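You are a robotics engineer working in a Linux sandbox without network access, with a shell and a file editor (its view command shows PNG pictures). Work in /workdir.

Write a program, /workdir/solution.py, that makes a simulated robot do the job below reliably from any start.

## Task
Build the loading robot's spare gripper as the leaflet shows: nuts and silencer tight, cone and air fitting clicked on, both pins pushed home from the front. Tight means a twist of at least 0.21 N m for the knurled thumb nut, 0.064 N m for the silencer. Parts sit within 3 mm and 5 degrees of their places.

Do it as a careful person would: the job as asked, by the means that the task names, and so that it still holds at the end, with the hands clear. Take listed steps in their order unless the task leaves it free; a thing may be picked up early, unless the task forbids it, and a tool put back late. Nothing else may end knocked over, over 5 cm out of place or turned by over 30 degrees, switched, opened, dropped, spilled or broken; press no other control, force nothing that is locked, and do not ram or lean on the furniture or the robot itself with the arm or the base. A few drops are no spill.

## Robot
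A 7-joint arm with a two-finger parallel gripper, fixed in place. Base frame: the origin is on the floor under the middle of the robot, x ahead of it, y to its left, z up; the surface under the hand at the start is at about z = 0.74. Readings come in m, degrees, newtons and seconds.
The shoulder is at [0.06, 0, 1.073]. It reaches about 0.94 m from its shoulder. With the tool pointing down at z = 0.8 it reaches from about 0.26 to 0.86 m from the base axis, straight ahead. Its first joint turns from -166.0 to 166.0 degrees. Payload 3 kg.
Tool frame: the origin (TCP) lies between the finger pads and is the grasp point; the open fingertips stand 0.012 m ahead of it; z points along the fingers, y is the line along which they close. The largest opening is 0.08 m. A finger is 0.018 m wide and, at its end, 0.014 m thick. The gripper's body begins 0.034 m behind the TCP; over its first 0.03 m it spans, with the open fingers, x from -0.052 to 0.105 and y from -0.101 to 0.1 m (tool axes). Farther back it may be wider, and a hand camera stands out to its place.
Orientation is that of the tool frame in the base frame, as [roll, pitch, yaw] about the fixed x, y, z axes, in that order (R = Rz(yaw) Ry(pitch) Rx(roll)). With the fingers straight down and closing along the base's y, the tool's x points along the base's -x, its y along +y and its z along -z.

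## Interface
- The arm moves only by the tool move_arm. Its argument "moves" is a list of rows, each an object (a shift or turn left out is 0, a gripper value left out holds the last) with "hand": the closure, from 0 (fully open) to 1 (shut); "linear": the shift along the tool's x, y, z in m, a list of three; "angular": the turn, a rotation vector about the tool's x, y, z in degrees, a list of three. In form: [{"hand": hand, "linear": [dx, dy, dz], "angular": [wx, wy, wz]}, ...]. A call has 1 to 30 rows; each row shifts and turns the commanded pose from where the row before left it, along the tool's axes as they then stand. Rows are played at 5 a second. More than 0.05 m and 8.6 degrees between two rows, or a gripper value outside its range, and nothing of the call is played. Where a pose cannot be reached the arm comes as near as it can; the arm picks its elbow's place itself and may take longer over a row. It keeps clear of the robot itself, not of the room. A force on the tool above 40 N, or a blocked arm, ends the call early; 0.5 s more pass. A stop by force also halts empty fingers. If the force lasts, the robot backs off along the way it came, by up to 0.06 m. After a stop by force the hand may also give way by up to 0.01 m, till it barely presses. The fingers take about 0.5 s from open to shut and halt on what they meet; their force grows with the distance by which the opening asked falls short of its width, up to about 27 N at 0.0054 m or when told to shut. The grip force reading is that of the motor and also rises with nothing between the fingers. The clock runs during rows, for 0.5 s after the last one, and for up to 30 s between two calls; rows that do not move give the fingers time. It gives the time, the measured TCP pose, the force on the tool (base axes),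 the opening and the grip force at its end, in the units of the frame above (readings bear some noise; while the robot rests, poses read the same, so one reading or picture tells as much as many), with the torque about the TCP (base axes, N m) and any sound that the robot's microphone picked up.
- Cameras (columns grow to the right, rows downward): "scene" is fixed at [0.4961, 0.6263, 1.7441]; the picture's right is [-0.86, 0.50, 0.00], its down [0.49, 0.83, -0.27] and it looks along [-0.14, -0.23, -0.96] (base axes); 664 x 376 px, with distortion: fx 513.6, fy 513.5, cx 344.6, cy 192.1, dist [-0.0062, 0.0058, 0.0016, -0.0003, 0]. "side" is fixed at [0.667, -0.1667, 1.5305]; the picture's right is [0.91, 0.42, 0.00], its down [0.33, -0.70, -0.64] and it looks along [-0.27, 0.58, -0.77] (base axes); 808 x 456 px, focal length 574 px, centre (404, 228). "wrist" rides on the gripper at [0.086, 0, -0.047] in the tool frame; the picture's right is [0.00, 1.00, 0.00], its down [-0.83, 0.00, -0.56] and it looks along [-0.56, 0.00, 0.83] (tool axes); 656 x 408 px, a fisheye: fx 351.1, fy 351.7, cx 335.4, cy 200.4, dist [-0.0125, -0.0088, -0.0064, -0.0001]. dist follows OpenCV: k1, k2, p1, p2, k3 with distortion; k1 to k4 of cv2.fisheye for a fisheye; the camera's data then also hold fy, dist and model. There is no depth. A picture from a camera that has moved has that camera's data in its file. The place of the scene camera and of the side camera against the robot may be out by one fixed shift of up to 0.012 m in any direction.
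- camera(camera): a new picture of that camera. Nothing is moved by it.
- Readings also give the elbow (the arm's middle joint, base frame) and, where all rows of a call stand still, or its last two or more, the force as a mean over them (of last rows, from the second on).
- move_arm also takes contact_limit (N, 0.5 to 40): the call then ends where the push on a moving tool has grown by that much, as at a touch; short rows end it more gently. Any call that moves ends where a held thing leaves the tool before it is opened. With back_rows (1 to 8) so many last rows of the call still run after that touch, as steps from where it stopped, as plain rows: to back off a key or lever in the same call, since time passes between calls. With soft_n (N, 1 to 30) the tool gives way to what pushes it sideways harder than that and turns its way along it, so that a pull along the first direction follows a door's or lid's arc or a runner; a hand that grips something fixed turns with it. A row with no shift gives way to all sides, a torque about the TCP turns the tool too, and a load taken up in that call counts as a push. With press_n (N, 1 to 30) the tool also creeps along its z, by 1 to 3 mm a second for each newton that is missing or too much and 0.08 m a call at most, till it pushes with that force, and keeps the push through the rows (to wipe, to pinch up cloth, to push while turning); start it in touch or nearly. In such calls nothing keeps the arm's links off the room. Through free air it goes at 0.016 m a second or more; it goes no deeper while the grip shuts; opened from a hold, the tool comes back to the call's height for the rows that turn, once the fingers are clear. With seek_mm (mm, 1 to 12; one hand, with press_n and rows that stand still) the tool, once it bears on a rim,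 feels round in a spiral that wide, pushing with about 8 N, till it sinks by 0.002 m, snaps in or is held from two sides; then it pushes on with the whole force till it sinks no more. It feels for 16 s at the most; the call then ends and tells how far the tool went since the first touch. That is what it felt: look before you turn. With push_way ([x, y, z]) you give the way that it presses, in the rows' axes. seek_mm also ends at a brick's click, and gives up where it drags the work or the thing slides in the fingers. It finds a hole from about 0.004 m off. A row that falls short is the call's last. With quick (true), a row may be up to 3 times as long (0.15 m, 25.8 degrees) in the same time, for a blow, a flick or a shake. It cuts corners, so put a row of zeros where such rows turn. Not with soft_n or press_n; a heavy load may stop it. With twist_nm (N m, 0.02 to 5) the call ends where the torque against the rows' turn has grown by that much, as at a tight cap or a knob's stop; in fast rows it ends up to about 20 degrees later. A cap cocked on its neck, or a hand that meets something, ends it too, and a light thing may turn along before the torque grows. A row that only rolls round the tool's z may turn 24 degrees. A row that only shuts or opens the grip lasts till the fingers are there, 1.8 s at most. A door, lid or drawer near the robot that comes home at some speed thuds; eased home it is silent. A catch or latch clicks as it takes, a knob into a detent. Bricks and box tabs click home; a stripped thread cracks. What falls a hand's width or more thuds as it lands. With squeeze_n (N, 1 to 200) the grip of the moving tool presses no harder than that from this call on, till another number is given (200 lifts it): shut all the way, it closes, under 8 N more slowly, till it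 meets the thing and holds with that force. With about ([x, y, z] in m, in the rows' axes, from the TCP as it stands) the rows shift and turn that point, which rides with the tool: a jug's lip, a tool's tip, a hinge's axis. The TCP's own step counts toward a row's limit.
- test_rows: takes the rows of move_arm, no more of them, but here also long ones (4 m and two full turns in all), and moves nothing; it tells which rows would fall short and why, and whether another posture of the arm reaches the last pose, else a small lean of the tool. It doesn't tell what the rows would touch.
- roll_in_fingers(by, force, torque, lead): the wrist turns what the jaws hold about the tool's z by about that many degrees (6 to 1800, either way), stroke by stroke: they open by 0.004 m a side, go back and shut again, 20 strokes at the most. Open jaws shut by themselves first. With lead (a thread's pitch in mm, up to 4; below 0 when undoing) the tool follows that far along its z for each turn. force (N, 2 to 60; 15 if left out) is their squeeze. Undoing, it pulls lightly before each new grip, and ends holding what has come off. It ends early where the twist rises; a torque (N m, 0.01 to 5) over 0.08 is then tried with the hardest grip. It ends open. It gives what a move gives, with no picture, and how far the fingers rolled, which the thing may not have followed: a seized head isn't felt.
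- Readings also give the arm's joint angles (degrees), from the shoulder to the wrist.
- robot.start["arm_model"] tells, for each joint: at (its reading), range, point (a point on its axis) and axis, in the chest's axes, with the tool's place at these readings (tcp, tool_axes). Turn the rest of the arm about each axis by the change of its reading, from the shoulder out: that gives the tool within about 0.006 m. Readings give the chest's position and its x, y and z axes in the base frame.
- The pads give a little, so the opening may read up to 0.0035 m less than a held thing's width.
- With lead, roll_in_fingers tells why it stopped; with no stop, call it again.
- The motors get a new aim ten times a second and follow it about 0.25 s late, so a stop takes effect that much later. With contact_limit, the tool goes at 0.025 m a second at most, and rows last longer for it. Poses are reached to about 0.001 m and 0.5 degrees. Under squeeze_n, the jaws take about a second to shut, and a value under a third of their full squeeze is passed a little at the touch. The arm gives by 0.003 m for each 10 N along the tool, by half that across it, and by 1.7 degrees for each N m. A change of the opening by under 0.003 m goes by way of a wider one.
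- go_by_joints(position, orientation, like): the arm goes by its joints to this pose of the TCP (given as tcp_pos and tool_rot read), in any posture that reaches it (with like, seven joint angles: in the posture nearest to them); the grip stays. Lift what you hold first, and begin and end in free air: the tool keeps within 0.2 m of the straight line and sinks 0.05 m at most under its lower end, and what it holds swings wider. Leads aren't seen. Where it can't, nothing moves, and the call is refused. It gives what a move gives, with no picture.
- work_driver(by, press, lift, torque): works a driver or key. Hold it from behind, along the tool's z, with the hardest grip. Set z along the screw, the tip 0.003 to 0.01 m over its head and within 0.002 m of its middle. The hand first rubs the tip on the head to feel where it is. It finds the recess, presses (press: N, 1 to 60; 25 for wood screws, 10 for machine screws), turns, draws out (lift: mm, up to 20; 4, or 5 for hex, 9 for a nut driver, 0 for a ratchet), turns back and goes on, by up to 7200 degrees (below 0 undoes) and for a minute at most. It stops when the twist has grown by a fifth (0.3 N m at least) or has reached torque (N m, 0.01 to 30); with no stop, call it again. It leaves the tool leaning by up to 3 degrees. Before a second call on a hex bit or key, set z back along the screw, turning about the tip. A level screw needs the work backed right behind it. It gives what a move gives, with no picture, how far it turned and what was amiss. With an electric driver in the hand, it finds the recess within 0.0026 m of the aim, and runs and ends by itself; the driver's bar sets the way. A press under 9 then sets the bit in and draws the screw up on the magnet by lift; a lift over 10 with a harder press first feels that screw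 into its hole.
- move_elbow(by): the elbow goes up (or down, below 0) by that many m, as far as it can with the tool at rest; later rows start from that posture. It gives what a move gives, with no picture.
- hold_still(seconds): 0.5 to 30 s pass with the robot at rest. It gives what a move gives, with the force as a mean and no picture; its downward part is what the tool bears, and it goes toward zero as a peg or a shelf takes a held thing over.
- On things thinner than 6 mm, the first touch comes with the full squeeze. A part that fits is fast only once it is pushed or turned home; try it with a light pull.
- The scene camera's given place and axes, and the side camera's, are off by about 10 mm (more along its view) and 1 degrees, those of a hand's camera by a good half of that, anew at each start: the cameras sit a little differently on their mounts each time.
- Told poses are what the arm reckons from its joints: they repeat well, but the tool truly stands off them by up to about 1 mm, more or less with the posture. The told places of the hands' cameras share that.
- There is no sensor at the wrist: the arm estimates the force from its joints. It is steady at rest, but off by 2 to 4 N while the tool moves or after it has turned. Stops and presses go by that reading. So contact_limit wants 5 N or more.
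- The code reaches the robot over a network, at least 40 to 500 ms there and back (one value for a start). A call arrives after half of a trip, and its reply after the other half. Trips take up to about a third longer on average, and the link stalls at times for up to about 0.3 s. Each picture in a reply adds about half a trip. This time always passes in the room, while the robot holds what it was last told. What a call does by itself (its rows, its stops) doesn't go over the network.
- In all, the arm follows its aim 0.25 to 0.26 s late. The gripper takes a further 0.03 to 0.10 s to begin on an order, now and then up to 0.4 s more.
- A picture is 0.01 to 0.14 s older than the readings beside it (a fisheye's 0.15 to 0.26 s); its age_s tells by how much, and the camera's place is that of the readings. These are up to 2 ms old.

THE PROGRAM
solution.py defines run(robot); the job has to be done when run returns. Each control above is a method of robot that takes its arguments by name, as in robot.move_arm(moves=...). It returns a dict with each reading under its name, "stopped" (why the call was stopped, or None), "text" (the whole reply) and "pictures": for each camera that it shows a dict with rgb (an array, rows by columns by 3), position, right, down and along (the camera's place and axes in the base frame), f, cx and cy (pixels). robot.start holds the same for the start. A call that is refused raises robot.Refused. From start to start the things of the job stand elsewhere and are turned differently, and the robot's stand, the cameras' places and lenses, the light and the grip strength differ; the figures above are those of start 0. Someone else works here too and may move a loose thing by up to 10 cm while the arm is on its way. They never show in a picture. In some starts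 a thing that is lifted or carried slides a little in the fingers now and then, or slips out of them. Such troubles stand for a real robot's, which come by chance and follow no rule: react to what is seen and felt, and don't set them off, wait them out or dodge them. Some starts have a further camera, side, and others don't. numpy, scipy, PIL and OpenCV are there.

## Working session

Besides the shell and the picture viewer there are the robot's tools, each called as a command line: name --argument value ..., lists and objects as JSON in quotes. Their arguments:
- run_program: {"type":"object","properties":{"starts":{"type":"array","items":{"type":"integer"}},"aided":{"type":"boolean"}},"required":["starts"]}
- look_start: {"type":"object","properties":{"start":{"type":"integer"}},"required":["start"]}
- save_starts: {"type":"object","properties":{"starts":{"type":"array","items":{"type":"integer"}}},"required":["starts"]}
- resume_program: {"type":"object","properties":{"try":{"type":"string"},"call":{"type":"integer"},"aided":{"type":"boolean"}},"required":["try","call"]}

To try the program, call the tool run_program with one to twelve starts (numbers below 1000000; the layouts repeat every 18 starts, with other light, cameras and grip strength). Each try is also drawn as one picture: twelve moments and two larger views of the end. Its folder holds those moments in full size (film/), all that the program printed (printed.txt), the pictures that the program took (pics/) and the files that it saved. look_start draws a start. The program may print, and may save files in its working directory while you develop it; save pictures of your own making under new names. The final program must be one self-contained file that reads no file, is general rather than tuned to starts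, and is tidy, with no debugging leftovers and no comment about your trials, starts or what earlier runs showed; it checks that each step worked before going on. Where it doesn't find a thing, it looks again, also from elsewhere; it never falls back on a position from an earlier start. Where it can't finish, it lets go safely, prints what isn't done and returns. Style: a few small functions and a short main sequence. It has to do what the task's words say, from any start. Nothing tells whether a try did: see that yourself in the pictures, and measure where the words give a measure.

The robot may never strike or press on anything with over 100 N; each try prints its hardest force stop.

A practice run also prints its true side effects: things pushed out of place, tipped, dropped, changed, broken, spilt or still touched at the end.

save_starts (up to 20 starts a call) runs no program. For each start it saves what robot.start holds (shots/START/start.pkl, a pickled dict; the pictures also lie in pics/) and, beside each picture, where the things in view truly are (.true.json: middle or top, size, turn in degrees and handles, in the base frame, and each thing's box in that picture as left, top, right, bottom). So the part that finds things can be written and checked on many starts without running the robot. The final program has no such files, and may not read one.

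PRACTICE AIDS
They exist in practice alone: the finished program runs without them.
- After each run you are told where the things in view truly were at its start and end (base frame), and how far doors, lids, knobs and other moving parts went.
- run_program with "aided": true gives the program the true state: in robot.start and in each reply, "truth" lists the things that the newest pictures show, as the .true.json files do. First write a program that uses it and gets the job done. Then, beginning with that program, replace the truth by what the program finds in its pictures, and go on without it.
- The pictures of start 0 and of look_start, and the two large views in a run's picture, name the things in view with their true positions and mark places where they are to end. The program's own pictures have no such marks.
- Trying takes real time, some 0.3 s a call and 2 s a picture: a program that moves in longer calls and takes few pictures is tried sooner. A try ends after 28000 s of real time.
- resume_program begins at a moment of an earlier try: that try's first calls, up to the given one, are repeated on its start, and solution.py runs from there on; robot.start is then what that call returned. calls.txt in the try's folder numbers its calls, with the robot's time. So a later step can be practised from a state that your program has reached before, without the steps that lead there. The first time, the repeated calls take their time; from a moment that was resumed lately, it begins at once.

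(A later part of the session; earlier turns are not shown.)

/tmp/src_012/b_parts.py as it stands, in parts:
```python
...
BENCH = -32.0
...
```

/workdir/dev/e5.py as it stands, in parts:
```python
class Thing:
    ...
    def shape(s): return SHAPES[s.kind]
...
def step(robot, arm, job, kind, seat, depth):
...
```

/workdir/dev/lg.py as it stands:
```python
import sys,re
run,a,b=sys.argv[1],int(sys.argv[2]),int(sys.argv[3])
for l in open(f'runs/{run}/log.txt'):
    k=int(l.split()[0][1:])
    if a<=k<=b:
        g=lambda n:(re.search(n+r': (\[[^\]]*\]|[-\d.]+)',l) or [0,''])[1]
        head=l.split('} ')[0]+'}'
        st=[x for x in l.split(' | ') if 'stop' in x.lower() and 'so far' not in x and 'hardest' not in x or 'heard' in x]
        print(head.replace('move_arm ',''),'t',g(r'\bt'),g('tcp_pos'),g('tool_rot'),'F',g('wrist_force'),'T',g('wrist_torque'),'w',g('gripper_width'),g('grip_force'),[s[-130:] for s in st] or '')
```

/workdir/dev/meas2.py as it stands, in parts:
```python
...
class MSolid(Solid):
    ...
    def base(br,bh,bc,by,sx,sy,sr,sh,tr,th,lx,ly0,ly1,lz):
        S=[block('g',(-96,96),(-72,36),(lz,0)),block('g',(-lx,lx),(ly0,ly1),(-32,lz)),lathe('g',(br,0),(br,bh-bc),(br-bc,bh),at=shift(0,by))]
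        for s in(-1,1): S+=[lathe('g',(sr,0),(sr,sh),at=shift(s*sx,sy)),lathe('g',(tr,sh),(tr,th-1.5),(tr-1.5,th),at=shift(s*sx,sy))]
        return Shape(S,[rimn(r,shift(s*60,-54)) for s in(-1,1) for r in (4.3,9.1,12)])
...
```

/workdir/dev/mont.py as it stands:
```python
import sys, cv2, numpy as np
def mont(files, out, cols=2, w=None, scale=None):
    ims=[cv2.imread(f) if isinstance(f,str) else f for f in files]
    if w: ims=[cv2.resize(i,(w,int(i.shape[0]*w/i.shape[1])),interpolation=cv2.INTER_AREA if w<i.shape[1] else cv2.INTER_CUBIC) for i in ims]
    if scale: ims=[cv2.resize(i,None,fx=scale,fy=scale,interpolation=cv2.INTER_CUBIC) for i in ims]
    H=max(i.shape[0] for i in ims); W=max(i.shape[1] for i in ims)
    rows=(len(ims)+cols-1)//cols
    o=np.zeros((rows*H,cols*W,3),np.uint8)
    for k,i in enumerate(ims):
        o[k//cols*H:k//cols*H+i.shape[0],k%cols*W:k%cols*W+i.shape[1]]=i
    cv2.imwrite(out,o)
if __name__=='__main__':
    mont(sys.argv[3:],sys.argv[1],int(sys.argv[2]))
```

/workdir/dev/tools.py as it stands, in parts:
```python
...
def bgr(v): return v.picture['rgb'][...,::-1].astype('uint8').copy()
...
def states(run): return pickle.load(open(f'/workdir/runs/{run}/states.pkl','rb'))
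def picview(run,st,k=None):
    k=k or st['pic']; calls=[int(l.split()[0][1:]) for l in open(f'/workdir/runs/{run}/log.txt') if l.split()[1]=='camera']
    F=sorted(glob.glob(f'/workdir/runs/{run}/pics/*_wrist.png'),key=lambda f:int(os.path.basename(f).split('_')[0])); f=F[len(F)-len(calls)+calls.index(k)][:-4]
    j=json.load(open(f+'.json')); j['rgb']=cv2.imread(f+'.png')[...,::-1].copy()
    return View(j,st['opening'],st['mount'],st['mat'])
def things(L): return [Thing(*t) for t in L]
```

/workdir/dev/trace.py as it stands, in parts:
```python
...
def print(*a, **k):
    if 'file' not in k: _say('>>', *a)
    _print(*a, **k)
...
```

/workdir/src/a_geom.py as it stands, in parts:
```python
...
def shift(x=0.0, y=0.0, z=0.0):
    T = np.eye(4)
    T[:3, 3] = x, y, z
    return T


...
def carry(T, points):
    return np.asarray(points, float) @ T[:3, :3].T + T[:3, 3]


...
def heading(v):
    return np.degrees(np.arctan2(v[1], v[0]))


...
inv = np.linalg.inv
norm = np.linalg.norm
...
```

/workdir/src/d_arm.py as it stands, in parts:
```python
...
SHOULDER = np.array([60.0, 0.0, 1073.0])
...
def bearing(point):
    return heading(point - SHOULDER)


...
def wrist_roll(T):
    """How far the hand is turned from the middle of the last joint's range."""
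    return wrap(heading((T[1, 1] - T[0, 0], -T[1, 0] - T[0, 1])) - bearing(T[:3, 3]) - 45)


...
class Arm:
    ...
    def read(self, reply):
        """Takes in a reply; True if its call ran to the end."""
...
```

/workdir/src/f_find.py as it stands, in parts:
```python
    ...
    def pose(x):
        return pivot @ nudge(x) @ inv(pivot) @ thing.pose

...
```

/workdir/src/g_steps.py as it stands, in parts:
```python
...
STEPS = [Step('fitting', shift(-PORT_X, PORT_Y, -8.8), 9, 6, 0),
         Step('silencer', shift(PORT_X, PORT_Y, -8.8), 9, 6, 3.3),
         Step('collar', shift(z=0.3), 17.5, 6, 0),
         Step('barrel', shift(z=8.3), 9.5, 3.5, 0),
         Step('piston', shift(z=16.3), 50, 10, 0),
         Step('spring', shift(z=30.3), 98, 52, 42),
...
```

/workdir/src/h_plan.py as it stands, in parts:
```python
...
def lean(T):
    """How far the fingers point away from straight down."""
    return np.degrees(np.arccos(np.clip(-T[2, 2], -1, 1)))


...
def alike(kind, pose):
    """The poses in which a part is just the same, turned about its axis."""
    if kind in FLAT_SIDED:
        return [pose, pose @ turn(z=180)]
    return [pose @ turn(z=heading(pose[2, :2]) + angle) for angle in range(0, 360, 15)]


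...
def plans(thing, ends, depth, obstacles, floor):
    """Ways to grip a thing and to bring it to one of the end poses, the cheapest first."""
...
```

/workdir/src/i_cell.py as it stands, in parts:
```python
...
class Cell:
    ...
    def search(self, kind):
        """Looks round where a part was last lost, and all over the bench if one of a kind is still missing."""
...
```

```bash
cd /workdir; python3 dev/lg.py 014_start40 571 602 | cut -c1-230; echo; python3 dev/lg.py 014_start43 420 441 | cut -c1-230; grep -h "^#445 \|^#582 " runs/014_start40/log.txt; tail -5 runs/014_start40/printed.txt;  grep -h "^#44[3-7]\|^#58[0-3]" runs/014_start40/calls.txt; sed -n 443,447p runs/014_start40/calls.txt
```

```text
#571 n=1 {'squeeze_n': 30} t 1026.2 [0.6148, 0.0494, 0.8756] [179.9, 0.3, -35.5] F [-1.5, -0.8, 0.0] T [0.1, -0.09, -0.11] w 0.0282 32.5 
#572 n=5 {} t 1028.1 [0.6151, 0.0493, 0.8752] [179.8, 0.3, -145.3] F [0.0, 2.7, -1.2] T [-0.33, 0.09, -0.19] w 0.0282 32.2 
#573 n=1 {'squeeze_n': 200} t 1029.5 [0.6151, 0.0493, 0.8753] [179.8, 0.3, -145.2] F [0.8, 2.7, -1.1] T [-0.35, 0.1, -0.18] w 0.0342 0.0 
#574 n=5 {} t 1031.3 [0.6152, 0.0501, 0.8751] [180.0, 0.2, -34.5] F [-0.3, 1.7, -0.6] T [-0.07, -0.09, -0.01] w 0.0342 0.1 
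#575 n=2 {} t 1032.6 [0.615, 0.0489, 0.8757] [-180.0, 0.2, -35.5] F [0.3, 0.2, -0.1] T [0.0, 0.03, -0.03] w 0.0342 0.1 
#576 n=1 {'squeeze_n': 30} t 1033.9 [0.6151, 0.049, 0.8757] [-180.0, 0.2, -35.5] F [0.9, 0.9, 0.0] T [-0.04, 0.04, -0.06] w 0.0275 32.4 
#577 n=5 {} t 1035.7 [0.6147, 0.049, 0.8755] [179.9, 0.1, -145.4] F [-4.2, 2.1, -0.3] T [-0.33, -0.07, 0.08] w 0.0285 32.7 
#578 n=1 {'squeeze_n': 200} t 1037.0 [0.6151, 0.0486, 0.8758] [179.9, 0.1, -145.5] F [-1.1, 0.3, -1.1] T [-0.19, -0.03, -0.12] w 0.0342 0.1 
#579 n=5 {} t 1038.9 [0.6149, 0.0485, 0.8756] [-180.0, 0.0, -34.7] F [-0.1, 0.5, 0.4] T [-0.14, 0.06, 0.0] w 0.0342 0.0 
#580 n=2 {} t 1040.2 [0.6149, 0.0497, 0.8755] [-180.0, 0.0, -35.2] F [0.2, 1.2, 0.6] T [-0.17, 0.07, 0.05] w 0.0342 0.1 
#581 n=1 {'squeeze_n': 30} t 1041.5 [0.6148, 0.0495, 0.8755] [-180.0, 0.0, -35.3] F [-1.2, 0.7, 1.2] T [-0.37, 0.06, -0.07] w 0.0278 31.9 
#582 n=5 {} t 1043.2 [0.615, 0.0502, 0.875] [-180.0, 0.1, -94.5] F [0.8, 0.1, -1.1] T [-0.02, 0.19, -0.21] w 0.0278 31.6 ['the force on the tool passed its limit at 40 N (the readings are from after the stop); the commanded pose i
#583 n=1 {'squeeze_n': 200} t 1044.5 [0.615, 0.0502, 0.875] [179.9, 0.1, -94.5] F [-0.4, -0.5, -1.5] T [0.05, 0.07, -0.08] w 0.0349 0.0 
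#584 n=3 {} t 1046.0 [0.6146, 0.0504, 0.8753] [-179.7, -0.1, -34.5] F [0.3, 0.2, 0.3] T [0.0, -0.05, -0.05] w 0.0349 0.1 
#585 n=2 {} t 1047.3 [0.6153, 0.0493, 0.8752] [179.8, 0.0, -34.9] F [0.5, 0.5, 0.7] T [-0.03, -0.03, -0.03] w 0.0349 0.0 
#586 n=1 {'squeeze_n': 30} t 1048.6 [0.6152, 0.0491, 0.8754] [179.9, 0.5, -35.1] F [-2.1, -0.7, 0.1] T [0.01, -0.21, -0.15] w 0.0278 31.7 
#587 n=5 {} t 1050.5 [0.6153, 0.0495, 0.8745] [180.0, -0.3, -144.8] F [-1.7, 2.1, -1.4] T [-0.31, -0.28, 0.07] w 0.0285 31.8 
#588 n=1 {'squeeze_n': 200} t 1051.9 [0.6153, 0.0495, 0.8745] [-180.0, -0.3, -145.3] F [-3.0, 1.6, -1.4] T [-0.28, -0.26, -0.14] w 0.0342 0.0 
#589 n=5 {} t 1053.9 [0.6152, 0.0491, 0.8747] [179.9, 0.3, -34.3] F [1.0, 0.6, -0.4] T [0.04, 0.15, -0.1] w 0.0342 0.0 
#590 n=2 {} t 1055.2 [0.6152, 0.0488, 0.8747] [179.9, -0.2, -35.1] F [0.3, 0.5, -0.5] T [0.04, 0.12, -0.01] w 0.0342 0.0 
#591 n=1 {'squeeze_n': 30} t 1056.5 [0.6152, 0.049, 0.8746] [179.9, -0.2, -35.6] F [1.3, 2.0, -0.2] T [0.02, 0.09, 0.02] w 0.0278 32.3 
#592 n=5 {} t 1058.5 [0.6151, 0.0492, 0.8745] [-180.0, 0.0, -145.2] F [-0.2, 0.2, -1.4] T [-0.21, -0.1, 0.18] w 0.0285 32.3 
#593 n=1 {'squeeze_n': 200} t 1059.7 [0.6151, 0.0493, 0.8745] [-180.0, 0.0, -145.3] F [-0.4, 0.0, -1.3] T [-0.15, -0.16, -0.04] w 0.0342 0.0 
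#594 n=5 {} t 1061.6 [0.6153, 0.0492, 0.8751] [179.8, 0.2, -34.5] F [-1.5, -0.4, 0.3] T [0.1, -0.14, 0.03] w 0.0342 0.1 
#595 n=2 {} t 1062.9 [0.6151, 0.0491, 0.8751] [-179.7, -0.3, -35.5] F [-1.6, 0.3, -0.7] T [0.08, -0.16, -0.01] w 0.0342 0.0 
#596 n=1 {'squeeze_n': 30} t 1064.2 [0.615, 0.0491, 0.8751] [-179.7, -0.3, -35.6] F [-1.5, 0.5, -0.8] T [0.26, -0.22, -0.05] w 0.0278 32.3 
#597 n=5 {'twist_nm': 0.25} t 1065.5 [0.615, 0.0491, 0.8751] [180.0, -0.4, -46.3] F [2.7, 0.0, 1.8] T [-0.27, 0.28, 0.07] w 0.0282 31.8 ['stopped in row 2: the torque grew by the amount asked; the commanded pose is now the measure
#598 n=1 {'squeeze_n': 200} t 1067.1 [0.615, 0.0491, 0.8751] [180.0, -0.4, -46.2] F [1.5, 0.5, 1.0] T [-0.19, 0.12, 0.01] w 0.0349 0.1 
#599 n=1 {} t 1068.2 [0.6148, 0.0495, 0.8754] [180.0, -0.4, -35.1] F [1.2, 1.1, 1.0] T [-0.14, 0.15, -0.03] w 0.0349 0.1 
#600 n=2 {} t 1069.5 [0.615, 0.0496, 0.8745] [180.0, 0.1, -34.7] F [1.8, 1.1, 1.1] T [-0.2, 0.15, -0.08] w 0.0349 0.0 
#601 n=1 {'squeeze_n': 30} t 1070.7 [0.6149, 0.0494, 0.8745] [-180.0, 0.1, -34.8] F [1.2, 0.3, 0.8] T [-0.21, 0.12, -0.22] w 0.0282 31.7 
#602 n=5 {'twist_nm': 0.25} t 1072.0 [0.6149, 0.0493, 0.8744] [180.0, 0.2, -46.1] F [-0.4, -0.3, 0.8] T [-0.15, 0.01, 0.02] w 0.0282 32.3 ['stopped in row 2: the torque grew by the amount asked; the commanded pose is now the measu

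#420 n=1 {'squeeze_n': 30} t 735.7 [0.2512, 0.5477, 0.8756] [-179.9, 0.3, 5.7] F [0.0, 2.9, -0.3] T [-0.44, -0.01, 0.06] w 0.0278 27.2 
#421 n=5 {} t 738.2 [0.2512, 0.5472, 0.8752] [179.9, 0.2, -94.5] F [0.2, -0.5, 0.3] T [0.11, 0.27, 0.37] w 0.0283 28.7 
#422 n=1 {'squeeze_n': 200} t 740.2 [0.2514, 0.5474, 0.8759] [179.8, 0.2, -94.5] F [-0.7, -0.6, 0.8] T [0.09, -0.02, 0.0] w 0.0343 0.1 
#423 n=5 {} t 742.0 [0.2515, 0.5474, 0.876] [180.0, 0.2, 6.1] F [-0.9, -0.8, -0.3] T [-0.02, -0.05, 0.01] w 0.0343 0.2 
#424 n=2 {} t 743.2 [0.2513, 0.5478, 0.8746] [-180.0, 0.3, 5.5] F [-1.4, -0.8, -0.4] T [0.03, -0.03, -0.03] w 0.0343 0.1 
#425 n=1 {'squeeze_n': 30} t 744.4 [0.2514, 0.5479, 0.8746] [180.0, 0.3, 5.2] F [-1.5, 0.1, -0.4] T [0.21, 0.0, 0.04] w 0.0277 27.3 
#426 n=5 {} t 746.2 [0.2511, 0.5475, 0.8751] [-180.0, 0.3, -94.4] F [-0.1, 0.8, 0.0] T [0.1, 0.22, 0.41] w 0.0283 29.3 
#427 n=1 {'squeeze_n': 200} t 747.4 [0.2511, 0.5473, 0.875] [-180.0, 0.3, -94.9] F [-0.5, 1.2, -0.2] T [0.02, 0.01, 0.24] w 0.0343 0.2 
#428 n=5 {} t 749.2 [0.2509, 0.5473, 0.8753] [180.0, -0.2, 6.4] F [-0.4, -0.6, -1.2] T [-0.16, -0.04, 0.02] w 0.0343 0.1 
#429 n=2 {} t 750.5 [0.251, 0.5473, 0.8753] [-179.8, 0.3, 5.3] F [-0.4, -0.3, -1.3] T [-0.15, -0.04, -0.05] w 0.0343 0.1 
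#430 n=1 {'squeeze_n': 30} t 751.7 [0.251, 0.5477, 0.8752] [-179.8, 0.3, 5.4] F [-1.2, -2.7, 0.7] T [0.07, -0.05, -0.08] w 0.0277 27.3 
#431 n=5 {} t 753.1 [0.2518, 0.5473, 0.8752] [179.7, 0.4, -29.1] F [-1.3, -3.7, 0.2] T [0.27, -0.18, 0.25] w 0.0279 28.9 ['the force on the tool passed its limit at 40 N (the readings are from after the stop); the commanded pose i
#432 n=1 {'squeeze_n': 200} t 754.3 [0.2517, 0.5472, 0.8751] [179.7, 0.4, -29.7] F [-0.4, -1.4, -1.1] T [0.05, -0.05, -0.04] w 0.035 0.0 
#433 n=2 {} t 755.5 [0.2516, 0.5477, 0.8747] [-179.9, 0.2, 6.0] F [0.3, -0.4, -0.5] T [-0.02, 0.0, 0.0] w 0.035 0.1 
#434 n=2 {} t 756.7 [0.2514, 0.5473, 0.8759] [-179.9, 0.2, 6.0] F [0.2, 0.1, -0.3] T [-0.03, -0.03, 0.06] w 0.035 0.1 
#435 n=1 {'squeeze_n': 30} t 757.9 [0.2513, 0.5479, 0.8758] [-179.9, 0.2, 5.6] F [2.0, 4.7, -0.1] T [-0.19, 0.05, -0.02] w 0.0277 27.9 
#436 n=5 {'twist_nm': 0.25} t 759.0 [0.2512, 0.5479, 0.8761] [-179.9, 0.2, 4.6] F [-0.2, 2.0, 0.8] T [-0.09, -0.18, 0.05] w 0.0277 27.8 ['stopped in row 2: the torque grew by the amount asked; the commanded pose is now the measure
#437 n=1 {'squeeze_n': 200} t 760.2 [0.2511, 0.5476, 0.8757] [-179.9, 0.2, 4.0] F [-2.4, 0.5, -0.4] T [-0.24, -0.29, -0.05] w 0.0347 0.1 
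#438 n=1 {} t 761.2 [0.2511, 0.5477, 0.8758] [-179.9, 0.2, 5.5] F [-2.4, 0.6, -0.2] T [-0.22, -0.29, -0.03] w 0.0347 0.2 
#439 n=2 {} t 762.4 [0.2512, 0.5477, 0.8758] [-179.9, 0.2, 6.0] F [-2.5, 0.3, -0.5] T [-0.24, -0.27, -0.06] w 0.0347 0.1 
#440 n=1 {'squeeze_n': 30} t 763.6 [0.2511, 0.5479, 0.8757] [-179.8, 0.2, 6.0] F [-2.3, 2.4, -0.4] T [-0.48, -0.31, -0.02] w 0.0277 28.1 
#441 n=5 {'twist_nm': 0.25} t 764.6 [0.2515, 0.5479, 0.8757] [-180.0, 0.2, 5.6] F [0.4, 1.1, 1.0] T [-0.33, 0.07, 0.05] w 0.0278 28.1 ['stopped in row 2: the torque grew by the amount asked; the commanded pose is now the measured 
#445 move_arm n=1 {'squeeze_n': 30} t: 818.4 | tcp_pos: [0.6154, 0.2089, 0.8744] | tool_rot: [179.9, 0.0, -39.6] | wrist_force: [0.8, -1.0, 0.0] | mean force: [0.92, -1.18, -0.26] | wrist_torque: [-0.15, 0.28, -0.03] | gripper_width: 0.0282 | grip_force: 31.9 | joint angles: [-6.9, 26.5, 28.1, 117.3, -18.9, 40.5, -107.2] | stops so far: 1, the hardest at 40 N | stopped in row 1: the force on the tool passed its limit at 40 N (the readings are from after the stop); the commanded pose is now the measured one
#582 move_arm n=5 {} t: 1043.2 | tcp_pos: [0.615, 0.0502, 0.875] | tool_rot: [-180.0, 0.1, -94.5] | wrist_force: [0.8, 0.1, -1.1] | wrist_torque: [-0.02, 0.19, -0.21] | gripper_width: 0.0278 | grip_force: 31.6 | joint angles: [-9.8, 19.2, 14.8, 125.8, -8.0, 35.9, -74.9] | stops so far: 2, the hardest at 40 N | stopped in row 5: the force on the tool passed its limit at 40 N (the readings are from after the stop); the commanded pose is now the measured one
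Trying again: the fingers did not close on the collar.
Trying again: the pin slipped out of the fingers.
The gripper is built.
443 815.4 s move_arm
444 816.8 s move_arm
445 818.4 s move_arm
446 820.3 s move_arm
447 821.7 s move_arm
```

```bash
cd /workdir; for d in runs/01[0-4]_start*; do [ -f $d/log.txt ] && echo $d $(grep -o "stops so far: [0-9]*, the hardest at [0-9]* N" $d/log.txt | uniq | tail -1) "| grips:" $(grep "'squeeze_n': 200" $d/log.txt | grep -o "grip_force: [0-9.]*" | sort -k2 -n | tail -1); done; grep -h -o "passed its limit at [0-9]* N" runs/01[0-4]*/log.txt | sort | uniq -c | sort -k6 -n | tail -12
```

```text
runs/010_start5 | grips: grip_force: 22.5
runs/011_start10 | grips:
runs/011_start11 | grips:
runs/011_start13 | grips:
runs/011_start14 | grips:
runs/011_start15 | grips:
runs/011_start16 | grips:
runs/011_start2 | grips:
runs/011_start4 | grips:
runs/011_start5 | grips:
runs/011_start6 | grips:
runs/011_start8 | grips:
runs/011_start9 | grips:
runs/012_start18 | grips: grip_force: 25.6
runs/012_start19 | grips: grip_force: 38.5
runs/012_start24 | grips: grip_force: 42.5
runs/012_start30 | grips: grip_force: 30.9
runs/012_start31 | grips: grip_force: 25.0
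runs/012_start32 | grips: grip_force: 38.8
runs/014_start36 | grips: grip_force: 40.7
runs/014_start38 | grips: grip_force: 42.5
runs/014_start39 | grips: grip_force: 27.3
runs/014_start40 stops so far: 2, the hardest at 40 N | grips: grip_force: 32.5
runs/014_start42 | grips: grip_force: 38.5
runs/014_start43 stops so far: 2, the hardest at 40 N | grips: grip_force: 35.3
runs/014_start44 stops so far: 1, the hardest at 40 N | grips: grip_force: 33.6
runs/014_start46 stops so far: 1, the hardest at 40 N | grips: grip_force: 21.5
runs/014_start48 | grips: grip_force: 42.5
runs/014_start50 stops so far: 1, the hardest at 40 N | grips: grip_force: 42.9
runs/014_start51 | grips: grip_force: 27.5
runs/014_start52 | grips: grip_force: 34.9
      7 passed its limit at 40 N
```

```bash
cd /workdir; for s in 36 38 39 42 48 51 52; do echo "== $s"; grep "fasten.*\[.*/" runs/014_start$s/trace.txt | cut -c1-160; done; python3 dev/lg.py 014_start46 370 382 | cut -c1-200;  python3 dev/lg.py 014_start44 550 575 | cut -c1-200
```

```text
== 36
#179 333s   fasten True [135/70] 25! 1! left 0.6 F [-0.3  1.9  3.4]
#430 789s   fasten True [85/105] 50! 23! left 1.8 F [ 1.3 -0.3  0.6]
#582 1038s   fasten True [105/105] 1! 1! left 1.6 F [-1.7  0.8  0.7]
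== 38
#166 261s   fasten True [135/80] 13! 80 9! left 0.9 F [-1.4 -1.7  0.5]
#421 660s   fasten True [80/110] 17! 21! left 1.3 F [-0.1  0.6  0.3]
#576 880s   fasten True [90/100] 25! 59! left 1.8 F [-0.8 -0.7  0.9]
== 39
#199 389s   fasten True [135/70] 70 12! 4! left -0.3 F [-2.1  0.1 -2. ]
#458 841s   fasten True [85/105] 18! 17! left 1.8 F [0.1 1.5 3.4]
#607 1086s   fasten True [105/105] 18! 17! left 2.2 F [ 0.   1.2 -0.9]
== 42
#183 307s   fasten True [135/80] 3! 2! left 1.4 F [-2.2  1.1  0.9]
#435 692s   fasten True [80/110] 1! 1! left 1.7 F [-2.2  1.4 -3.2]
#601 924s   fasten True [90/100] 6! 32! left 2.0 F [ 5.   0.7 -1.2]
== 48
#170 273s   fasten True [135/80] 80 80 6! 33! left 1.6 F [-0.1  0.   1.3]
#451 710s   fasten True [75/105] 82! 21! left 2.9 F [-0.1 -1.2  0. ]
#610 940s   fasten True [90/100] 17! 100 20! left 2.2 F [-0.4 -2.4  1.7]
== 51
#191 336s   fasten True [135/75] 3! 1! left 0.2 F [-0.1  2.1 -0.1]
#447 700s   fasten True [80/105] 1! 105 1! left 1.8 F [-0.3 -2.4  0.9]
#601 902s   fasten True [95/100] 23! 25! left 1.6 F [ 2.3  0.3 -0.4]
== 52
#216 315s   fasten True [135/60] 5! 1! left 0.2 F [-0.1 -0.9 -0.4]
#477 684s   fasten True [95/100] 1! 6! left 2.2 F [ 0.  -1.5  1.8]
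#629 883s   fasten True [110/100] 28! 57! left 1.4 F [ 0.  -1.2  0.6]
#370 n=2 {} t 574.4 [0.5149, 0.21, 0.8769] [179.9, 0.2, -35.2] F [0.5, 0.0, 1.5] T [0.0, -0.11, 0.05] w 0.0344 0.0 
#371 n=1 {'squeeze_n': 30} t 575.4 [0.515, 0.2102, 0.8769] [179.9, 0.1, -35.2] F [1.2, 1.1, 1.2] T [-0.01, -0.15, 0.04] w 0.0277 20.8 
#372 n=5 {} t 577.2 [0.5151, 0.2102, 0.8766] [179.9, 0.2, -145.2] F [2.5, 0.3, 3.3] T [-0.01, 0.15, 0.1] w 0.0277 21.5 
#373 n=1 {'squeeze_n': 200} t 578.5 [0.5153, 0.2103, 0.8776] [179.9, 0.2, -145.3] F [1.6, -1.1, 1.9] T [0.05, 0.1, 0.03] w 0.0347 0.1 
#374 n=5 {} t 580.1 [0.515, 0.2096, 0.8772] [-180.0, 0.2, -34.4] F [0.5, -0.1, 0.3] T [0.02, -0.06, -0.12] w 0.0347 0.1 
#375 n=2 {} t 581.1 [0.5149, 0.2113, 0.8775] [-179.7, -0.3, -35.6] F [-0.2, -0.6, 1.4] T [0.05, -0.29, -0.03] w 0.0347 0.1 
#376 n=1 {'squeeze_n': 30} t 581.9 [0.5145, 0.2106, 0.877] [-179.9, -0.2, -35.6] F [1.2, -0.7, 0.5] T [-0.02, -0.11, -0.05] w 0.0395 4.1 ['the force on the tool passed its limit at 40 N (the readings 
#377 n=5 {} t 583.5 [0.5153, 0.2104, 0.8771] [-179.8, 0.2, -146.0] F [3.0, -2.0, 0.4] T [0.0, 0.24, -0.1] w 0.0288 1.1 
#378 n=1 {'squeeze_n': 200} t 584.5 [0.5153, 0.2103, 0.8772] [-179.8, 0.2, -145.8] F [2.2, -1.5, 1.4] T [-0.02, 0.09, -0.04] w 0.0347 0.1 
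#379 n=5 {} t 586.1 [0.5149, 0.2109, 0.8772] [-179.9, -0.1, -34.8] F [-1.2, 0.3, 0.9] T [0.13, -0.37, -0.13] w 0.0347 0.0 
#380 n=2 {} t 587.1 [0.5152, 0.2105, 0.8758] [-179.9, -0.1, -35.5] F [0.2, -0.3, 1.2] T [-0.01, -0.14, -0.07] w 0.0347 0.0 
#381 n=1 {'squeeze_n': 30} t 588.1 [0.515, 0.2102, 0.8758] [-179.9, -0.1, -35.5] F [0.7, 3.1, 0.8] T [-0.04, -0.06, -0.09] w 0.0286 20.5 
#382 n=5 {} t 590.4 [0.5152, 0.2102, 0.8754] [-179.9, -0.1, -145.3] F [3.9, -0.5, -0.9] T [-0.06, 0.32, -0.04] w 0.0286 21.0 
#550 n=5 {} t 871.1 [0.5646, 0.0496, 0.8758] [179.9, 0.1, -144.4] F [0.0, 0.5, -1.5] T [0.06, 0.21, 0.2] w 0.0284 33.0 
#551 n=1 {'squeeze_n': 200} t 872.2 [0.5651, 0.0498, 0.876] [179.9, 0.1, -145.0] F [0.7, 0.7, -1.4] T [0.09, 0.27, 0.01] w 0.0343 0.1 
#552 n=5 {} t 873.9 [0.5651, 0.0494, 0.8759] [179.9, -0.2, -33.6] F [-1.1, -0.7, -2.8] T [0.09, -0.07, -0.04] w 0.0343 0.0 
#553 n=2 {} t 875.0 [0.5649, 0.0501, 0.8754] [-179.9, 0.1, -34.9] F [-1.0, -0.2, -2.4] T [0.1, -0.04, -0.06] w 0.0343 0.0 
#554 n=1 {'squeeze_n': 30} t 876.1 [0.5646, 0.0498, 0.8754] [-179.9, 0.1, -34.9] F [-2.1, -1.4, -1.9] T [-0.08, -0.06, -0.11] w 0.0281 33.0 
#555 n=5 {} t 877.8 [0.5655, 0.0501, 0.8757] [179.8, -0.1, -144.4] F [1.2, 0.0, 1.6] T [-0.13, 0.38, 0.31] w 0.0281 32.8 
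#556 n=1 {'squeeze_n': 200} t 878.9 [0.5653, 0.0502, 0.8754] [179.8, 0.0, -145.0] F [1.0, 0.7, -1.4] T [-0.11, 0.36, 0.05] w 0.034 0.1 
#557 n=5 {} t 880.6 [0.5655, 0.0508, 0.8754] [-180.0, 0.0, -34.0] F [0.1, -0.1, -1.8] T [0.04, -0.17, -0.02] w 0.034 0.1 
#558 n=2 {} t 881.7 [0.5648, 0.0492, 0.875] [180.0, 0.0, -34.3] F [0.3, 0.2, -1.7] T [0.09, 0.0, 0.02] w 0.034 0.1 
#559 n=1 {'squeeze_n': 30} t 882.8 [0.565, 0.0496, 0.8751] [-180.0, 0.0, -34.7] F [1.3, 1.9, -1.6] T [-0.04, 0.11, 0.12] w 0.0281 32.9 
#560 n=5 {} t 884.1 [0.5648, 0.0493, 0.8749] [-179.7, 0.3, -76.1] F [2.0, 1.3, -1.0] T [0.06, 0.4, -0.15] w 0.0275 33.1 ['the force on the tool passed its limit at 40 N (the readings are from after th
#561 n=1 {'squeeze_n': 200} t 885.5 [0.5648, 0.0493, 0.8749] [-179.8, 0.3, -75.6] F [0.9, 0.2, -0.9] T [0.05, 0.16, 0.1] w 0.0346 0.0 
#562 n=2 {} t 886.6 [0.5648, 0.0497, 0.8747] [-179.9, 0.1, -34.2] F [-0.5, -1.4, -1.8] T [0.11, 0.01, -0.26] w 0.0346 0.1 
#563 n=2 {} t 887.7 [0.5649, 0.0495, 0.8758] [-179.9, 0.1, -34.6] F [-0.5, -1.5, -2.2] T [0.1, 0.01, -0.14] w 0.0346 0.1 
#564 n=1 {'squeeze_n': 30} t 888.8 [0.565, 0.0496, 0.8758] [-179.9, 0.1, -34.6] F [-0.4, -1.3, -2.2] T [0.23, -0.15, -0.26] w 0.0284 33.2 
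#565 n=5 {} t 890.5 [0.565, 0.0499, 0.8754] [-179.9, 0.0, -144.3] F [1.2, 1.6, -1.4] T [0.0, 0.28, 0.24] w 0.0281 32.7 
#566 n=1 {'squeeze_n': 200} t 891.6 [0.565, 0.0499, 0.8754] [-179.9, 0.0, -144.9] F [1.3, 1.0, -1.1] T [-0.14, 0.26, -0.06] w 0.0351 0.1 
#567 n=5 {} t 893.4 [0.5653, 0.0494, 0.8759] [-179.9, -0.2, -34.2] F [0.4, -1.4, -0.8] T [0.14, 0.14, -0.02] w 0.0351 0.1 
#568 n=2 {} t 894.5 [0.5651, 0.0495, 0.8748] [-179.9, -0.1, -34.2] F [0.4, -1.0, -0.8] T [0.08, 0.13, -0.03] w 0.0351 0.1 
#569 n=1 {'squeeze_n': 30} t 895.6 [0.5644, 0.05, 0.8748] [-179.7, 0.3, -34.2] F [-0.9, -2.9, -0.9] T [0.31, -0.04, -0.07] w 0.0284 33.4 
#570 n=5 {'twist_nm': 0.25} t 896.7 [0.565, 0.0492, 0.8744] [-179.9, 0.4, -49.8] F [-0.8, 0.9, -1.2] T [-0.16, -0.12, 0.14] w 0.0278 33.5 ['stopped in row 3: the torque grew by the amount asked; the c
#571 n=1 {'squeeze_n': 200} t 897.8 [0.5651, 0.0493, 0.8744] [-179.9, 0.4, -50.4] F [-0.1, 1.0, -0.9] T [-0.13, -0.04, 0.03] w 0.0346 0.1 
#572 n=1 {} t 898.7 [0.565, 0.0497, 0.8742] [-179.9, 0.4, -34.2] F [-1.9, 1.2, -0.6] T [-0.17, -0.19, 0.02] w 0.0346 0.1 
#573 n=2 {} t 899.8 [0.5651, 0.0495, 0.8758] [-179.7, -0.1, -34.4] F [-1.9, 1.7, -0.6] T [-0.21, -0.11, -0.03] w 0.0346 0.0 
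#574 n=1 {'squeeze_n': 30} t 900.9 [0.5651, 0.0495, 0.8757] [-179.7, -0.1, -34.4] F [-1.5, 1.9, -0.5] T [-0.13, -0.09, 0.07] w 0.0284 32.6 
#575 n=5 {'twist_nm': 0.25} t 902.0 [0.5651, 0.0494, 0.8757] [-179.9, -0.1, -53.5] F [2.6, -1.6, 0.4] T [0.28, 0.02, 0.21] w 0.0278 33.0 ['stopped in row 2: the torque grew by the amount asked; the co
```

```bash
cd /workdir; for s in 36 38 39 40 42 43 44 46 48 50 51 52; do echo "== $s stops $(grep -c 'passed its limit' runs/014_start$s/trace.txt) | $(grep -c 'left the tool' runs/014_start$s/trace.txt) left |" $(cat runs/014_start$s/printed.txt | tr '\n' ' ' | sed 's/Trying again://g' | cut -c1-250); grep "regard" runs/014_start$s/trace.txt | python3 -c "
import sys,re,numpy as np
o=[]
for l in sys.stdin:
    v=np.array(re.search(r'\[(.*?)\]',l)[1].split(),float)
    if np.linalg.norm(v[:3])>3: o.append(l.split()[0]+str(v[:3]))
print('     slides',o)"; done
```

```text
== 36 stops 0 | 0 left | the bush slipped out of the fingers. the arm did not get to where it was sent. The gripper is built.
     slides ['#726[ 4.5 -0.  -2.1]']
== 38 stops 0 | 0 left | The gripper is built.
     slides []
== 39 stops 0 | 0 left | The gripper is built.
     slides []
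== 40 stops 2 | 1 left | the fingers did not close on the collar. the pin slipped out of the fingers. The gripper is built.
     slides []
== 42 stops 0 | 0 left | The gripper is built.
     slides []
== 43 stops 2 | 1 left | the head slipped out of the fingers. the nut slipped out of the fingers. The gripper is built.
     slides []
== 44 stops 1 | 0 left | The gripper is built.
     slides ['#243[ 0.2 -0.1 -5. ]']
== 46 stops 1 | 0 left | The gripper is built.
     slides []
== 48 stops 0 | 0 left | the fingers did not close on the nut. The gripper is built.
     slides []
== 50 stops 1 | 1 left | the head slipped out of the fingers. The gripper is built.
     slides []
== 51 stops 0 | 0 left | the fingers cannot get at the silencer. the bush slipped out of the fingers. The gripper is built.
     slides []
== 52 stops 0 | 0 left | The gripper is built.
     slides []
```

```bash
cd /workdir; sed -n 1,40p runs/014_start51/trace.txt | cut -c1-260; echo; grep -n "" runs/014_start36/trace.txt | sed -n '/PIN/,$p' | head -48 | cut -c1-300
```

```text
#24 33s   straighten [38, 29, -29, 92, 13, 74, -8] > [8, -12, 0, 130, 0, 62, 0]
#32 44s   straighten [40, 5, 33, 127, -2, 72, 2] > [97, -12, -2, 131, 0, 61, 0]
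#34 46s   stock ['pin[250, -124, -16]z0.0 0.77', 'silencer[358, -26, -23]z-0.1 0.77', 'pin[167, -138, -24]z0.0 0.69'] missing {}
#34 46s base [377.9 420.9 772.2  -0.    0.  -44.9] mount [ 0.4  2.5  3.2 -0.1  0.2  0.5]
#34 46s FITTING cpu 51
#36 82s   look True [0.67, 0.71] moved [-0.1 -1.  -0.3 -0.  -0.  -8.4] err [-0.2 -0.2 -1. ] tilt 0
#37 82s   plan fitting[268, 78, -11] 0.62 c13.4 lean 20/20 roll -121/11 w15.8 at [-0.  0. 27.]
#44 93s   grasp w 16.3 off [-0.   0.4  0.  -0.1 -0.1  0.3] F [-0.5 -0.2 -0.8] g 27.0
#47 100s   regard [-0.8 -0.3 -0.1  0.3  0.9 -0.1] 0.92 0.92 err [-1.3  0.2 -1. ] tilt 1
#49 105s     ! ['heard: snap', "stopped in row 12: the force on the tool changed by as much as was asked; the commanded pose now lies on the row's line, as far along as the tool got"]
#49 105s   push True [17.3, -0.9] at [ 0.5 -0.8 -0.9] F [-0.6  1.6  2.1] J [48, 23, 15, 139, 60, 13, -114]
#51 108s   fasten True  left -1.0 F [0.7 3.  2.8]
#55 114s   inspect -0.3 [(-0.3, 0.83), (3.9, 0.36), (6.9, 0.25)] err [-0.5 -0.5  0.2] tilt 0
#55 114s SILENCER cpu 54
#57 121s   straighten [103, 13, -36, 154, 17, -3, 7] > [15, -12, 0, 131, 0, 61, 0]
#59 124s   look True [0.69, 0.71] moved [-1.3  0.3  1.   0.7  2.1  0.3] 
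#59 124s   plan silencer[357, -27, -23]z-0.1 0.77 None
#59 124s >> Trying again: the fingers cannot get at the silencer.
#61 158s   inspect None [(-0.9, 0.09), (3.3, 0.05), (6.9, 0.01)] 
#63 162s   look True [0.72, 0.72] moved [ 0.3  0.  -0.3  0.3  0.5  0.1] 
#64 162s   plan silencer[357, -26, -23]z-0.1 0.77 c30.9 lean 53/45 roll 94/20 w17 at [ -3.2 -10.6  22.4]
#71 176s   grasp w 16.3 off [ 0.5 -0.5 -0.1  0.  -0.3  0.1] F [-0.5 -0.   0.2] g 26.9
#74 181s   regard [ 0.9 -0.1  1.5  0.1 -4.  -0. ] 0.52 0.52 
#78 188s   push True [16.6, 3.1] at [0.5 0.3 3.1] F [0.5 0.6 0.4] J [-31, 48, 59, 147, 11, 4, -103]
#78 188s   fasten False  left 3.1 F [0.5 0.6 0.4]
#82 198s   straighten [-35, 45, 64, 149, 12, 7, -101] > [42, -12, 3, 131, 0, 61, -25]
#84 201s   inspect 2.0 [(2.0, 0.78), (2.2, 0.78), (5.1, 0.36)] 
#85 201s   plan silencer[60, -54, 13] 1.00 c4.9 lean 0/0 roll -25/-108 w17 at [ 0. -0. 25.]
#91 212s   grasp w 15.9 off [-0.1  0.   0.  -0.   0.   0.1] F [ 0.1 -1.2  0.8] g 27.2
#92 213s   push True [2.3] at [ 0.1 -0.   2.3] F [ 0.7 -1.3  0.9] J [41, 20, 4, 142, -5, 18, -176]
#96 219s   thread caught 75 left 2.1
#191 336s   fasten True [135/75] 3! 1! left 0.2 F [-0.1  2.1 -0.1]
#195 345s   inspect -0.4 [(-0.4, 0.75), (1.0, 0.4), (8.4, 0.22)] 
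#195 345s COLLAR cpu 88
#197 350s   straighten [87, 10, -44, 153, -44, 2, 69] > [93, -12, 2, 131, 0, 61, -39]
#199 354s   look True [0.89, 0.87] moved [ 0.2 -0.5 -0.  -0.  -0.   0.2] err [ 0.7 -0.8  0.1] tilt 0
#200 354s   plan collar[-343, -173, -28] 0.88 c2.4 lean 0/0 roll -15/-10 w50.6 at [ 0. -0. 15.]
#206 362s   grasp w 49.2 off [ 0.2 -0.1 -0.7 -0.  -0.2 -0.1] F [-0.6 -1.2  0.2] g 26.2
#209 367s   regard [-0.8  0.   0.9 -0.  -0.5  0. ] 0.69 0.69 err [-0.7  0.7 -0.5] tilt 0
#211 373s   push True [25.6, -1.1] at [-0.3  0.3 -1.1] F [ 2.6 -2.5  3.6] J [67, 28, -12, 130, 14, 24, -45]

133:#711 1292s PIN cpu 68
134:#713 1309s   look True [0.88, 0.88] moved [-0.4 -1.3  0.6  0.3 -0.3  0. ] err [0.4 1.  1.1] tilt 5
135:#714 1309s   plan pin[189, -125, -15]z0.0 0.86 c15.3 lean 19/37 roll -20/-46 w15 at [-3.8 -7.1 71.1]
136:#721 1327s   grasp w 14.4 off [ 0.1 -0.3  0.7 -0.1  0.2  0.2] F [-0.6 -1.4 -0. ] g 40.1
137:#723 1332s     ! ['out of reach, approached as far as the arm can: row 12 (row 12: joint 5, 6 at its end (1 is at the shoulder); short by 0.008 m and 1.0 degrees)']
138:#723 1332s >> Trying again: the arm did not get to where it was sent.
139:#723 1332s   set down at [ -90.4 -132.8  -23.7]
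140:#724 1333s     ! ['out of reach, approached as far as the arm can: row 1 (row 1: joint 5, 6 at its end (1 is at the shoulder); short by 0.006 m and 0.0 degrees)']
141:#726 1336s   regard [ 4.5 -0.  -2.1  0.   0.5 -0. ] 0.55 0.93 err [-0.6 -3.7  1.3] tilt 32
142:#732 1347s     ! ['out of reach, approached as far as the arm can: row 3 (row 3: joint 5, 6 at its end (1 is at the shoulder); short by 0.013 m and 0.0 degrees)']
143:#733 1352s   straighten [126, 38, -31, 139, 139, -21, -91] > [52, -12, -1, 131, 0, 61, 6]
144:#735 1355s   inspect None [(0.5, 0.05), (3.8, 0.1), (39.7, 0.08)] err [ 47.3 148.1 116.8] tilt 74
145:#737 1370s   FORGET pin[-90, -170, -25]z0.0 1.00 err [-11.7  -9.9  -0.1] tilt 74
146:#737 1370s   look False [-0.02, 0.31] moved [-6.4  9.2  0.1 -2.6 -1.8  0. ] err [ 1.6 -9.8 -0.1] tilt 74
147:#737 1370s   FORGET pin[-77, -170, -25]z0.0 1.00 err [ 1.6 -9.8 -0.1] tilt 74
148:#743 1381s   stock ['pin[-78, -159, -25]z0.0 0.83'] missing {}
149:#745 1397s   look True [0.82, 0.82] moved [ 0.5 -0.1 -0.9 -0.  -0.4  0. ] err [-0.1  2.2 -0.1] tilt 74
150:#746 1397s   plan pin[-78, -158, -25]z0.0 0.83 c12.0 lean 0/32 roll -57/-52 w15 at [-3.2 -6.  71. ]
151:#751 1413s   grasp w 14.4 off [ 0.2 -0.5  0.4  0.3  0.1  0.3] F [ 0.5  0.3 -1. ] g 40.4
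152:#754 1417s   regard [ 0.9 -0.  -0.3  0.  -0.4  0. ] 0.56 0.58 err [-0.6  1.2  0.1] tilt 43
153:#757 1429s   push True [56.4, -0.7] at [ 0.5  0.7 -0.7] F [-2.  -1.9 -1.3] J [61, 14, -1, 133, -41, 50, 47]
154:#759 1432s   fasten True  left -0.8 F [-1.5 -1.9 -1.1]
155:#763 1438s   inspect 0.0 [(0.0, 0.86), (2.5, 0.55), (7.6, 0.41)] err [-0.6  1.   0.8] tilt 45
156:#763 1438s PIN cpu 117
157:#765 1449s   look True [0.9, 0.9] moved [ 1.7  1.3  0.5  2.7 -2.2  0. ] err [0.5 0.3 0.8] tilt 5
158:#766 1449s   plan pin[250, -125, -16]z0.0 0.77 c14.4 lean 4/43 roll -13/-45 w15 at [-3.4 -6.4 71.2]
159:#772 1465s   grasp w 14.4 off [ 0.2  0.3 -0.5  0.3  0.   0.3] F [ 1.  -2.8  4.5] g 39.7
160:#775 1470s   regard [ 0.5  0.   0.5  0.  -0.9  0.1] 0.79 0.79 err [0.9 0.8 1. ] tilt 40
161:#778 1482s   push True [56.6, 0.1] at [-1.2 -0.1  0.1] F [-1.2 -2.3 -0.6] J [48, 16, -17, 134, 60, 58, -58]
162:#780 1485s   fasten True  left 0.0 F [-1.1 -1.8 -0.4]
163:#784 1492s   inspect 0.8 [(0.8, 0.8), (3.6, 0.57), (7.3, 0.38)] err [-0.9  0.9  0.8] tilt 45
164:#784 1492s PAD cpu 128
165:#786 1496s   look True [0.96, 0.96] moved [-0.1  0.1 -0.  -0.  -0.  -0.9] err [0.4 1.4 0.3] tilt 0
166:#787 1496s   plan pad[-98, 167, -15] 0.87 c3.3 lean 0/0 roll -28/39 w40.8 at [-0.  0. 27.]
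167:#793 1510s   grasp w 40.4 off [-0.2  0.   0.3  0.1 -0.3  0.1] F [-1.1  0.8  0.5] g 40.4
168:#796 1515s   regard [ 0.5 -0.1 -0.4  0.1 -0.5  0. ] 0.93 0.93 err [0.1 0.6 0.8] tilt 0
169:#798 1523s   push True [37.8, -0.2] at [-0.4 -0.3 -0.2] F [ 0.1 -1.5  0.5] J [38, 8, 13, 131, -4, 42, -82]
170:#800 1527s   fasten True  left -0.3 F [ 1.1 -1.1  4.6]
171:#804 1534s   inspect -0.3 [(-0.3, 0.89), (1.4, 0.72), (8.2, 0.53)] err [0.8 0.2 0.7] tilt 0
172:#804 1534s PAD cpu 129
173:#806 1539s   look True [0.91, 0.91] moved [-0.2  0.   0.1  0.  -0.  -0.2] err [0.7 0.6 0.4] tilt 0
174:#807 1539s   plan pad[212, -9, -15] 0.89 c3.4 lean 0/0 roll 40/-44 w16.8 at [-0. -0. 27.]
175:#813 1550s   grasp w 16.4 off [ 0.   0.4  0.3  0.4 -0.1 -0.1] F [ 0.6  2.1 -0.1] g 40.1
176:#816 1556s   regard [ 0.3  0.  -0.4 -0.1 -0.7  0. ] 0.93 0.93 err [0.6 0.8 0.5] tilt 1
177:#818 1563s   push True [38.5, -0.0] at [ 0.1  0.8 -0. ] F [0.8 0.9 0.5] J [38, 7, 6, 131, -2, 42, 0]
178:#820 1567s   fasten True  left -0.2 F [-1.1 -0.3  6.6]
179:#824 1573s   inspect -0.1 [(-0.1, 0.86), (1.4, 0.75), (7.1, 0.56)] err [0.5 0.2 0.7] tilt 0
180:#824 1573s >> The gripper is built.
```

```bash
cd /workdir; cat dev/tools.py; ls runs/014_start51/pics | head -30; cat src/c_view.py | sed -n 1,400p | grep -n "^def \|^class \|    def "
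```

```text
import glob,pickle,sys,time,json,os
sys.path.insert(0,'/workdir/dev')
for _f in sorted(glob.glob('/workdir/src/[a-z]_*.py')): exec(compile(open(_f).read(),_f,'exec'))
from mont import mont
np.set_printoptions(suppress=True,precision=2,linewidth=170)
def raw(run,k): return pickle.load(open(f'/workdir/runs/{run}/v{k:03d}.pkl','rb'))
def view(run,k,mount=np.eye(4),mat=np.array([120.,135,115])):
    d=raw(run,k); return View(d['pic'],d['o']['gripper_width']*1000,mount,mat)
def bgr(v): return v.picture['rgb'][...,::-1].astype('uint8').copy()
def overlay(v,items,scale=2,box=None):
    im=cv2.resize(bgr(v),None,fx=scale,fy=scale,interpolation=cv2.INTER_CUBIC); U=[]
    for s,T in items:
        idx,u,n=v.outline(s,inv(v.pose)@T); o=v.edges_of(s,inv(v.pose)@T)[1]; U.append(u)
        for p,oo in zip(u,o): cv2.circle(im,tuple(int(a) for a in (p+.5)*scale*16-8),12,(0,255,255) if oo else (255,0,255),-1,cv2.LINE_AA,4)
    if box:
        c=(U[0].min(0)+U[0].max(0))/2*scale; c=np.clip(c,box//2,np.array(im.shape[1::-1])-box//2).astype(int)
        im=im[c[1]-box//2:c[1]+box//2,c[0]-box//2:c[0]+box//2]
    return im
RUNS={s:f'011_start{s}' for s in (2,4,5,6,8,9,10,11,13,14,15,16)}
RUNS.update({s:f'005_start{s}' for s in (0,3,7,12)}); RUNS.update({1:'006_start1',17:'006_start17'})
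RUNS=dict(sorted(RUNS.items()))
def cal(s): return pickle.load(open(f'/workdir/runs/{RUNS[s]}/cal2.pkl','rb'))
def survey(s):
    base,mount,n=cal(s); V=[view(RUNS[s],k,mount) for k in range(n-14,n)]; mat=mat_colour(V,base); return base,mount,[View(v.picture,v.opening,mount,mat) for v in V]
KIND = {'seal collar': 'collar', 'cylinder barrel': 'barrel', 'piston': 'piston', 'return spring': 'spring', 'gripper head': 'head', 'rod bush': 'bush',
        'gripper jaw': 'jaw', 'lock pin': 'pin', 'jaw pad': 'pad', 'drive cone': 'cone', 'knurled thumb nut': 'nut', 'air fitting': 'fitting'}
def truth(s):
    L={}
    for f in glob.glob(f'/workdir/shots/{s}/pics/*.true.json'):
        for t in json.load(open(f))['things']: L[(t['name'],tuple(t['centre']))]=t
    return list(L.values())
def true_things(s,base):
    L=[]
    for t in truth(s):
        k=KIND[t['name']]; T=shift(*np.array(t['centre'])*1000)@turn(z=t['yaw'])
        if k=='pin': T=T@turn(x=90)
        L.append((k,T@shift(*-SHAPES[k].middle),t))
    return L
def states(run): return pickle.load(open(f'/workdir/runs/{run}/states.pkl','rb'))
def picview(run,st,k=None):
    k=k or st['pic']; calls=[int(l.split()[0][1:]) for l in open(f'/workdir/runs/{run}/log.txt') if l.split()[1]=='camera']
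    F=sorted(glob.glob(f'/workdir/runs/{run}/pics/*_wrist.png'),key=lambda f:int(os.path.basename(f).split('_')[0])); f=F[len(F)-len(calls)+calls.index(k)][:-4]
    j=json.load(open(f+'.json')); j['rgb']=cv2.imread(f+'.png')[...,::-1].copy()
    return View(j,st['opening'],st['mount'],st['mat'])
def things(L): return [Thing(*t) for t in L]
000_scene.json
000_scene.png
000_side.json
000_side.png
000_wrist.json
000_wrist.png
002_wrist.json
002_wrist.png
005_wrist.json
005_wrist.png
007_wrist.json
007_wrist.png
010_wrist.json
010_wrist.png
012_wrist.json
012_wrist.png
015_wrist.json
015_wrist.png
017_wrist.json
017_wrist.png
020_wrist.json
020_wrist.png
022_wrist.json
022_wrist.png
024_wrist.json
024_wrist.png
027_wrist.json
027_wrist.png
032_wrist.json
032_wrist.png
5:def sample(image, pixels):
12:def ramp(x, low, high):
16:def stains_of(rgb, mat):
37:class View:
40:    def __init__(self, picture, opening, mount, mat):
54:    def beside_fingers(self, opening, camera):
64:    def unmasked(self):
69:    def pixels(self, points):
76:    def project(self, points):
79:    def cells(self, pixels):
83:    def shows(self, pixels):
86:    def stain(self, colour, points):
91:    def lacks(self, thing):
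97:    def edges_of(self, shape, T):
106:    def outline(self, shape, T):
114:    def edges_near(self, shape, T, reach):
131:def fit(place, spread, reaches=(5, 3, 2, 1.5, 1.5)):
141:        def misses(x):
155:def colour_match(views, shape, T, offsets=np.zeros((1, 3)), band=1.6):
```

```bash
cd /workdir; cp runs/014_start51/pics/059_wrist.png /tmp/a.png 2>/dev/null || ls runs/014_start51/pics | sed -n 30,45p; cat > /tmp/t51.py <<'P'
exec(open('/workdir/dev/tools.py').read())
S=states('014_start51'); print([k for k in S if k[0]<70])
for key in [(59,'look'),(63,'look')]:
    st=S[key]; base=st['base']; loose=things(st['loose'])
    th=[t for t in loose if t.kind=='silencer'][0]
    print([(t.kind,carry(inv(base),t.middle).round()) for t in loose if norm(t.middle-th.middle)<130], 'radius',norm((th.middle-SHOULDER)[:2]), 'axis',th.pose[:3,2]@base[:3,:3], bearing(th.middle), heading(th.pose[:3,2]))
    obs=np.vstack([carry(t.pose,t.shape.skin) for t in things(st['fixtures'])+things(st['built'])+loose if t is not th])
    floor=base[2,3]+BENCH; step=STEPS[1]
    ends=alike('silencer',base@step.seat@shift(z=step.short))
    print([(round(p.cost,1),round(lean(p.hand)),round(wrist_roll(p.hand))) for p in itertools.islice(plans(th,ends,5.7,obs,floor),5)])
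    print('same pose',[(round(p.cost,1),round(lean(p.hand)),round(wrist_roll(p.hand)),inv(p.held)[:3,3]) for p in itertools.islice(plans(th,[shift(*base[:3,1]*-120)@shift(*base[:3,0]*-300)@th.pose],0,obs,floor),5)])
    v=picview('014_start51',st); cv2.imwrite('/tmp/a.png',cv2.resize(bgr(v),None,fx=1.5,fy=1.5))
P
OMP_NUM_THREADS=1 python3 /tmp/t51.py
```

```text
[(34, 'build'), (36, 'look'), (47, 'regard'), (55, 'inspect'), (55, 'build'), (59, 'look'), (61, 'inspect'), (63, 'look')]
[('silencer', array([357., -27., -23.]))] radius 571.8342167143232 axis [-0.93 -0.33 -0.14] 15.172988577643034 154.69473179446246
[]
same pose [(np.float64(9.0), 2, -85, array([-1.15, -3.78,  5.43])), (np.float64(9.7), 2, 95, array([-1.15, -3.78,  5.43])), (np.float64(9.8), 3, -85, array([-1.2 , -3.97,  5.41])), (np.float64(10.4), 3, 95, array([-1.2 , -3.97,  5.41])), (np.float64(14.6), 7, -85, array([-1.35, -4.46,  5.33]))]
[('silencer', array([357., -26., -23.]))] radius 572.3750263086191 axis [-0.94 -0.32 -0.14] 15.185366429174746 154.09246099269774
[(np.float64(30.9), 53, 94), (np.float64(38.7), 53, 79)]
same pose [(np.float64(8.6), 2, -85, array([-1.15, -3.8 ,  5.44])), (np.float64(9.2), 2, 95, array([-1.15, -3.8 ,  5.44])), (np.float64(9.4), 3, -85, array([-1.2 , -3.95,  5.42])), (np.float64(10.0), 3, 95, array([-1.2 , -3.95,  5.42])), (np.float64(10.1), 3, -85, array([-1.49, -4.9 ,  9.28]))]
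```

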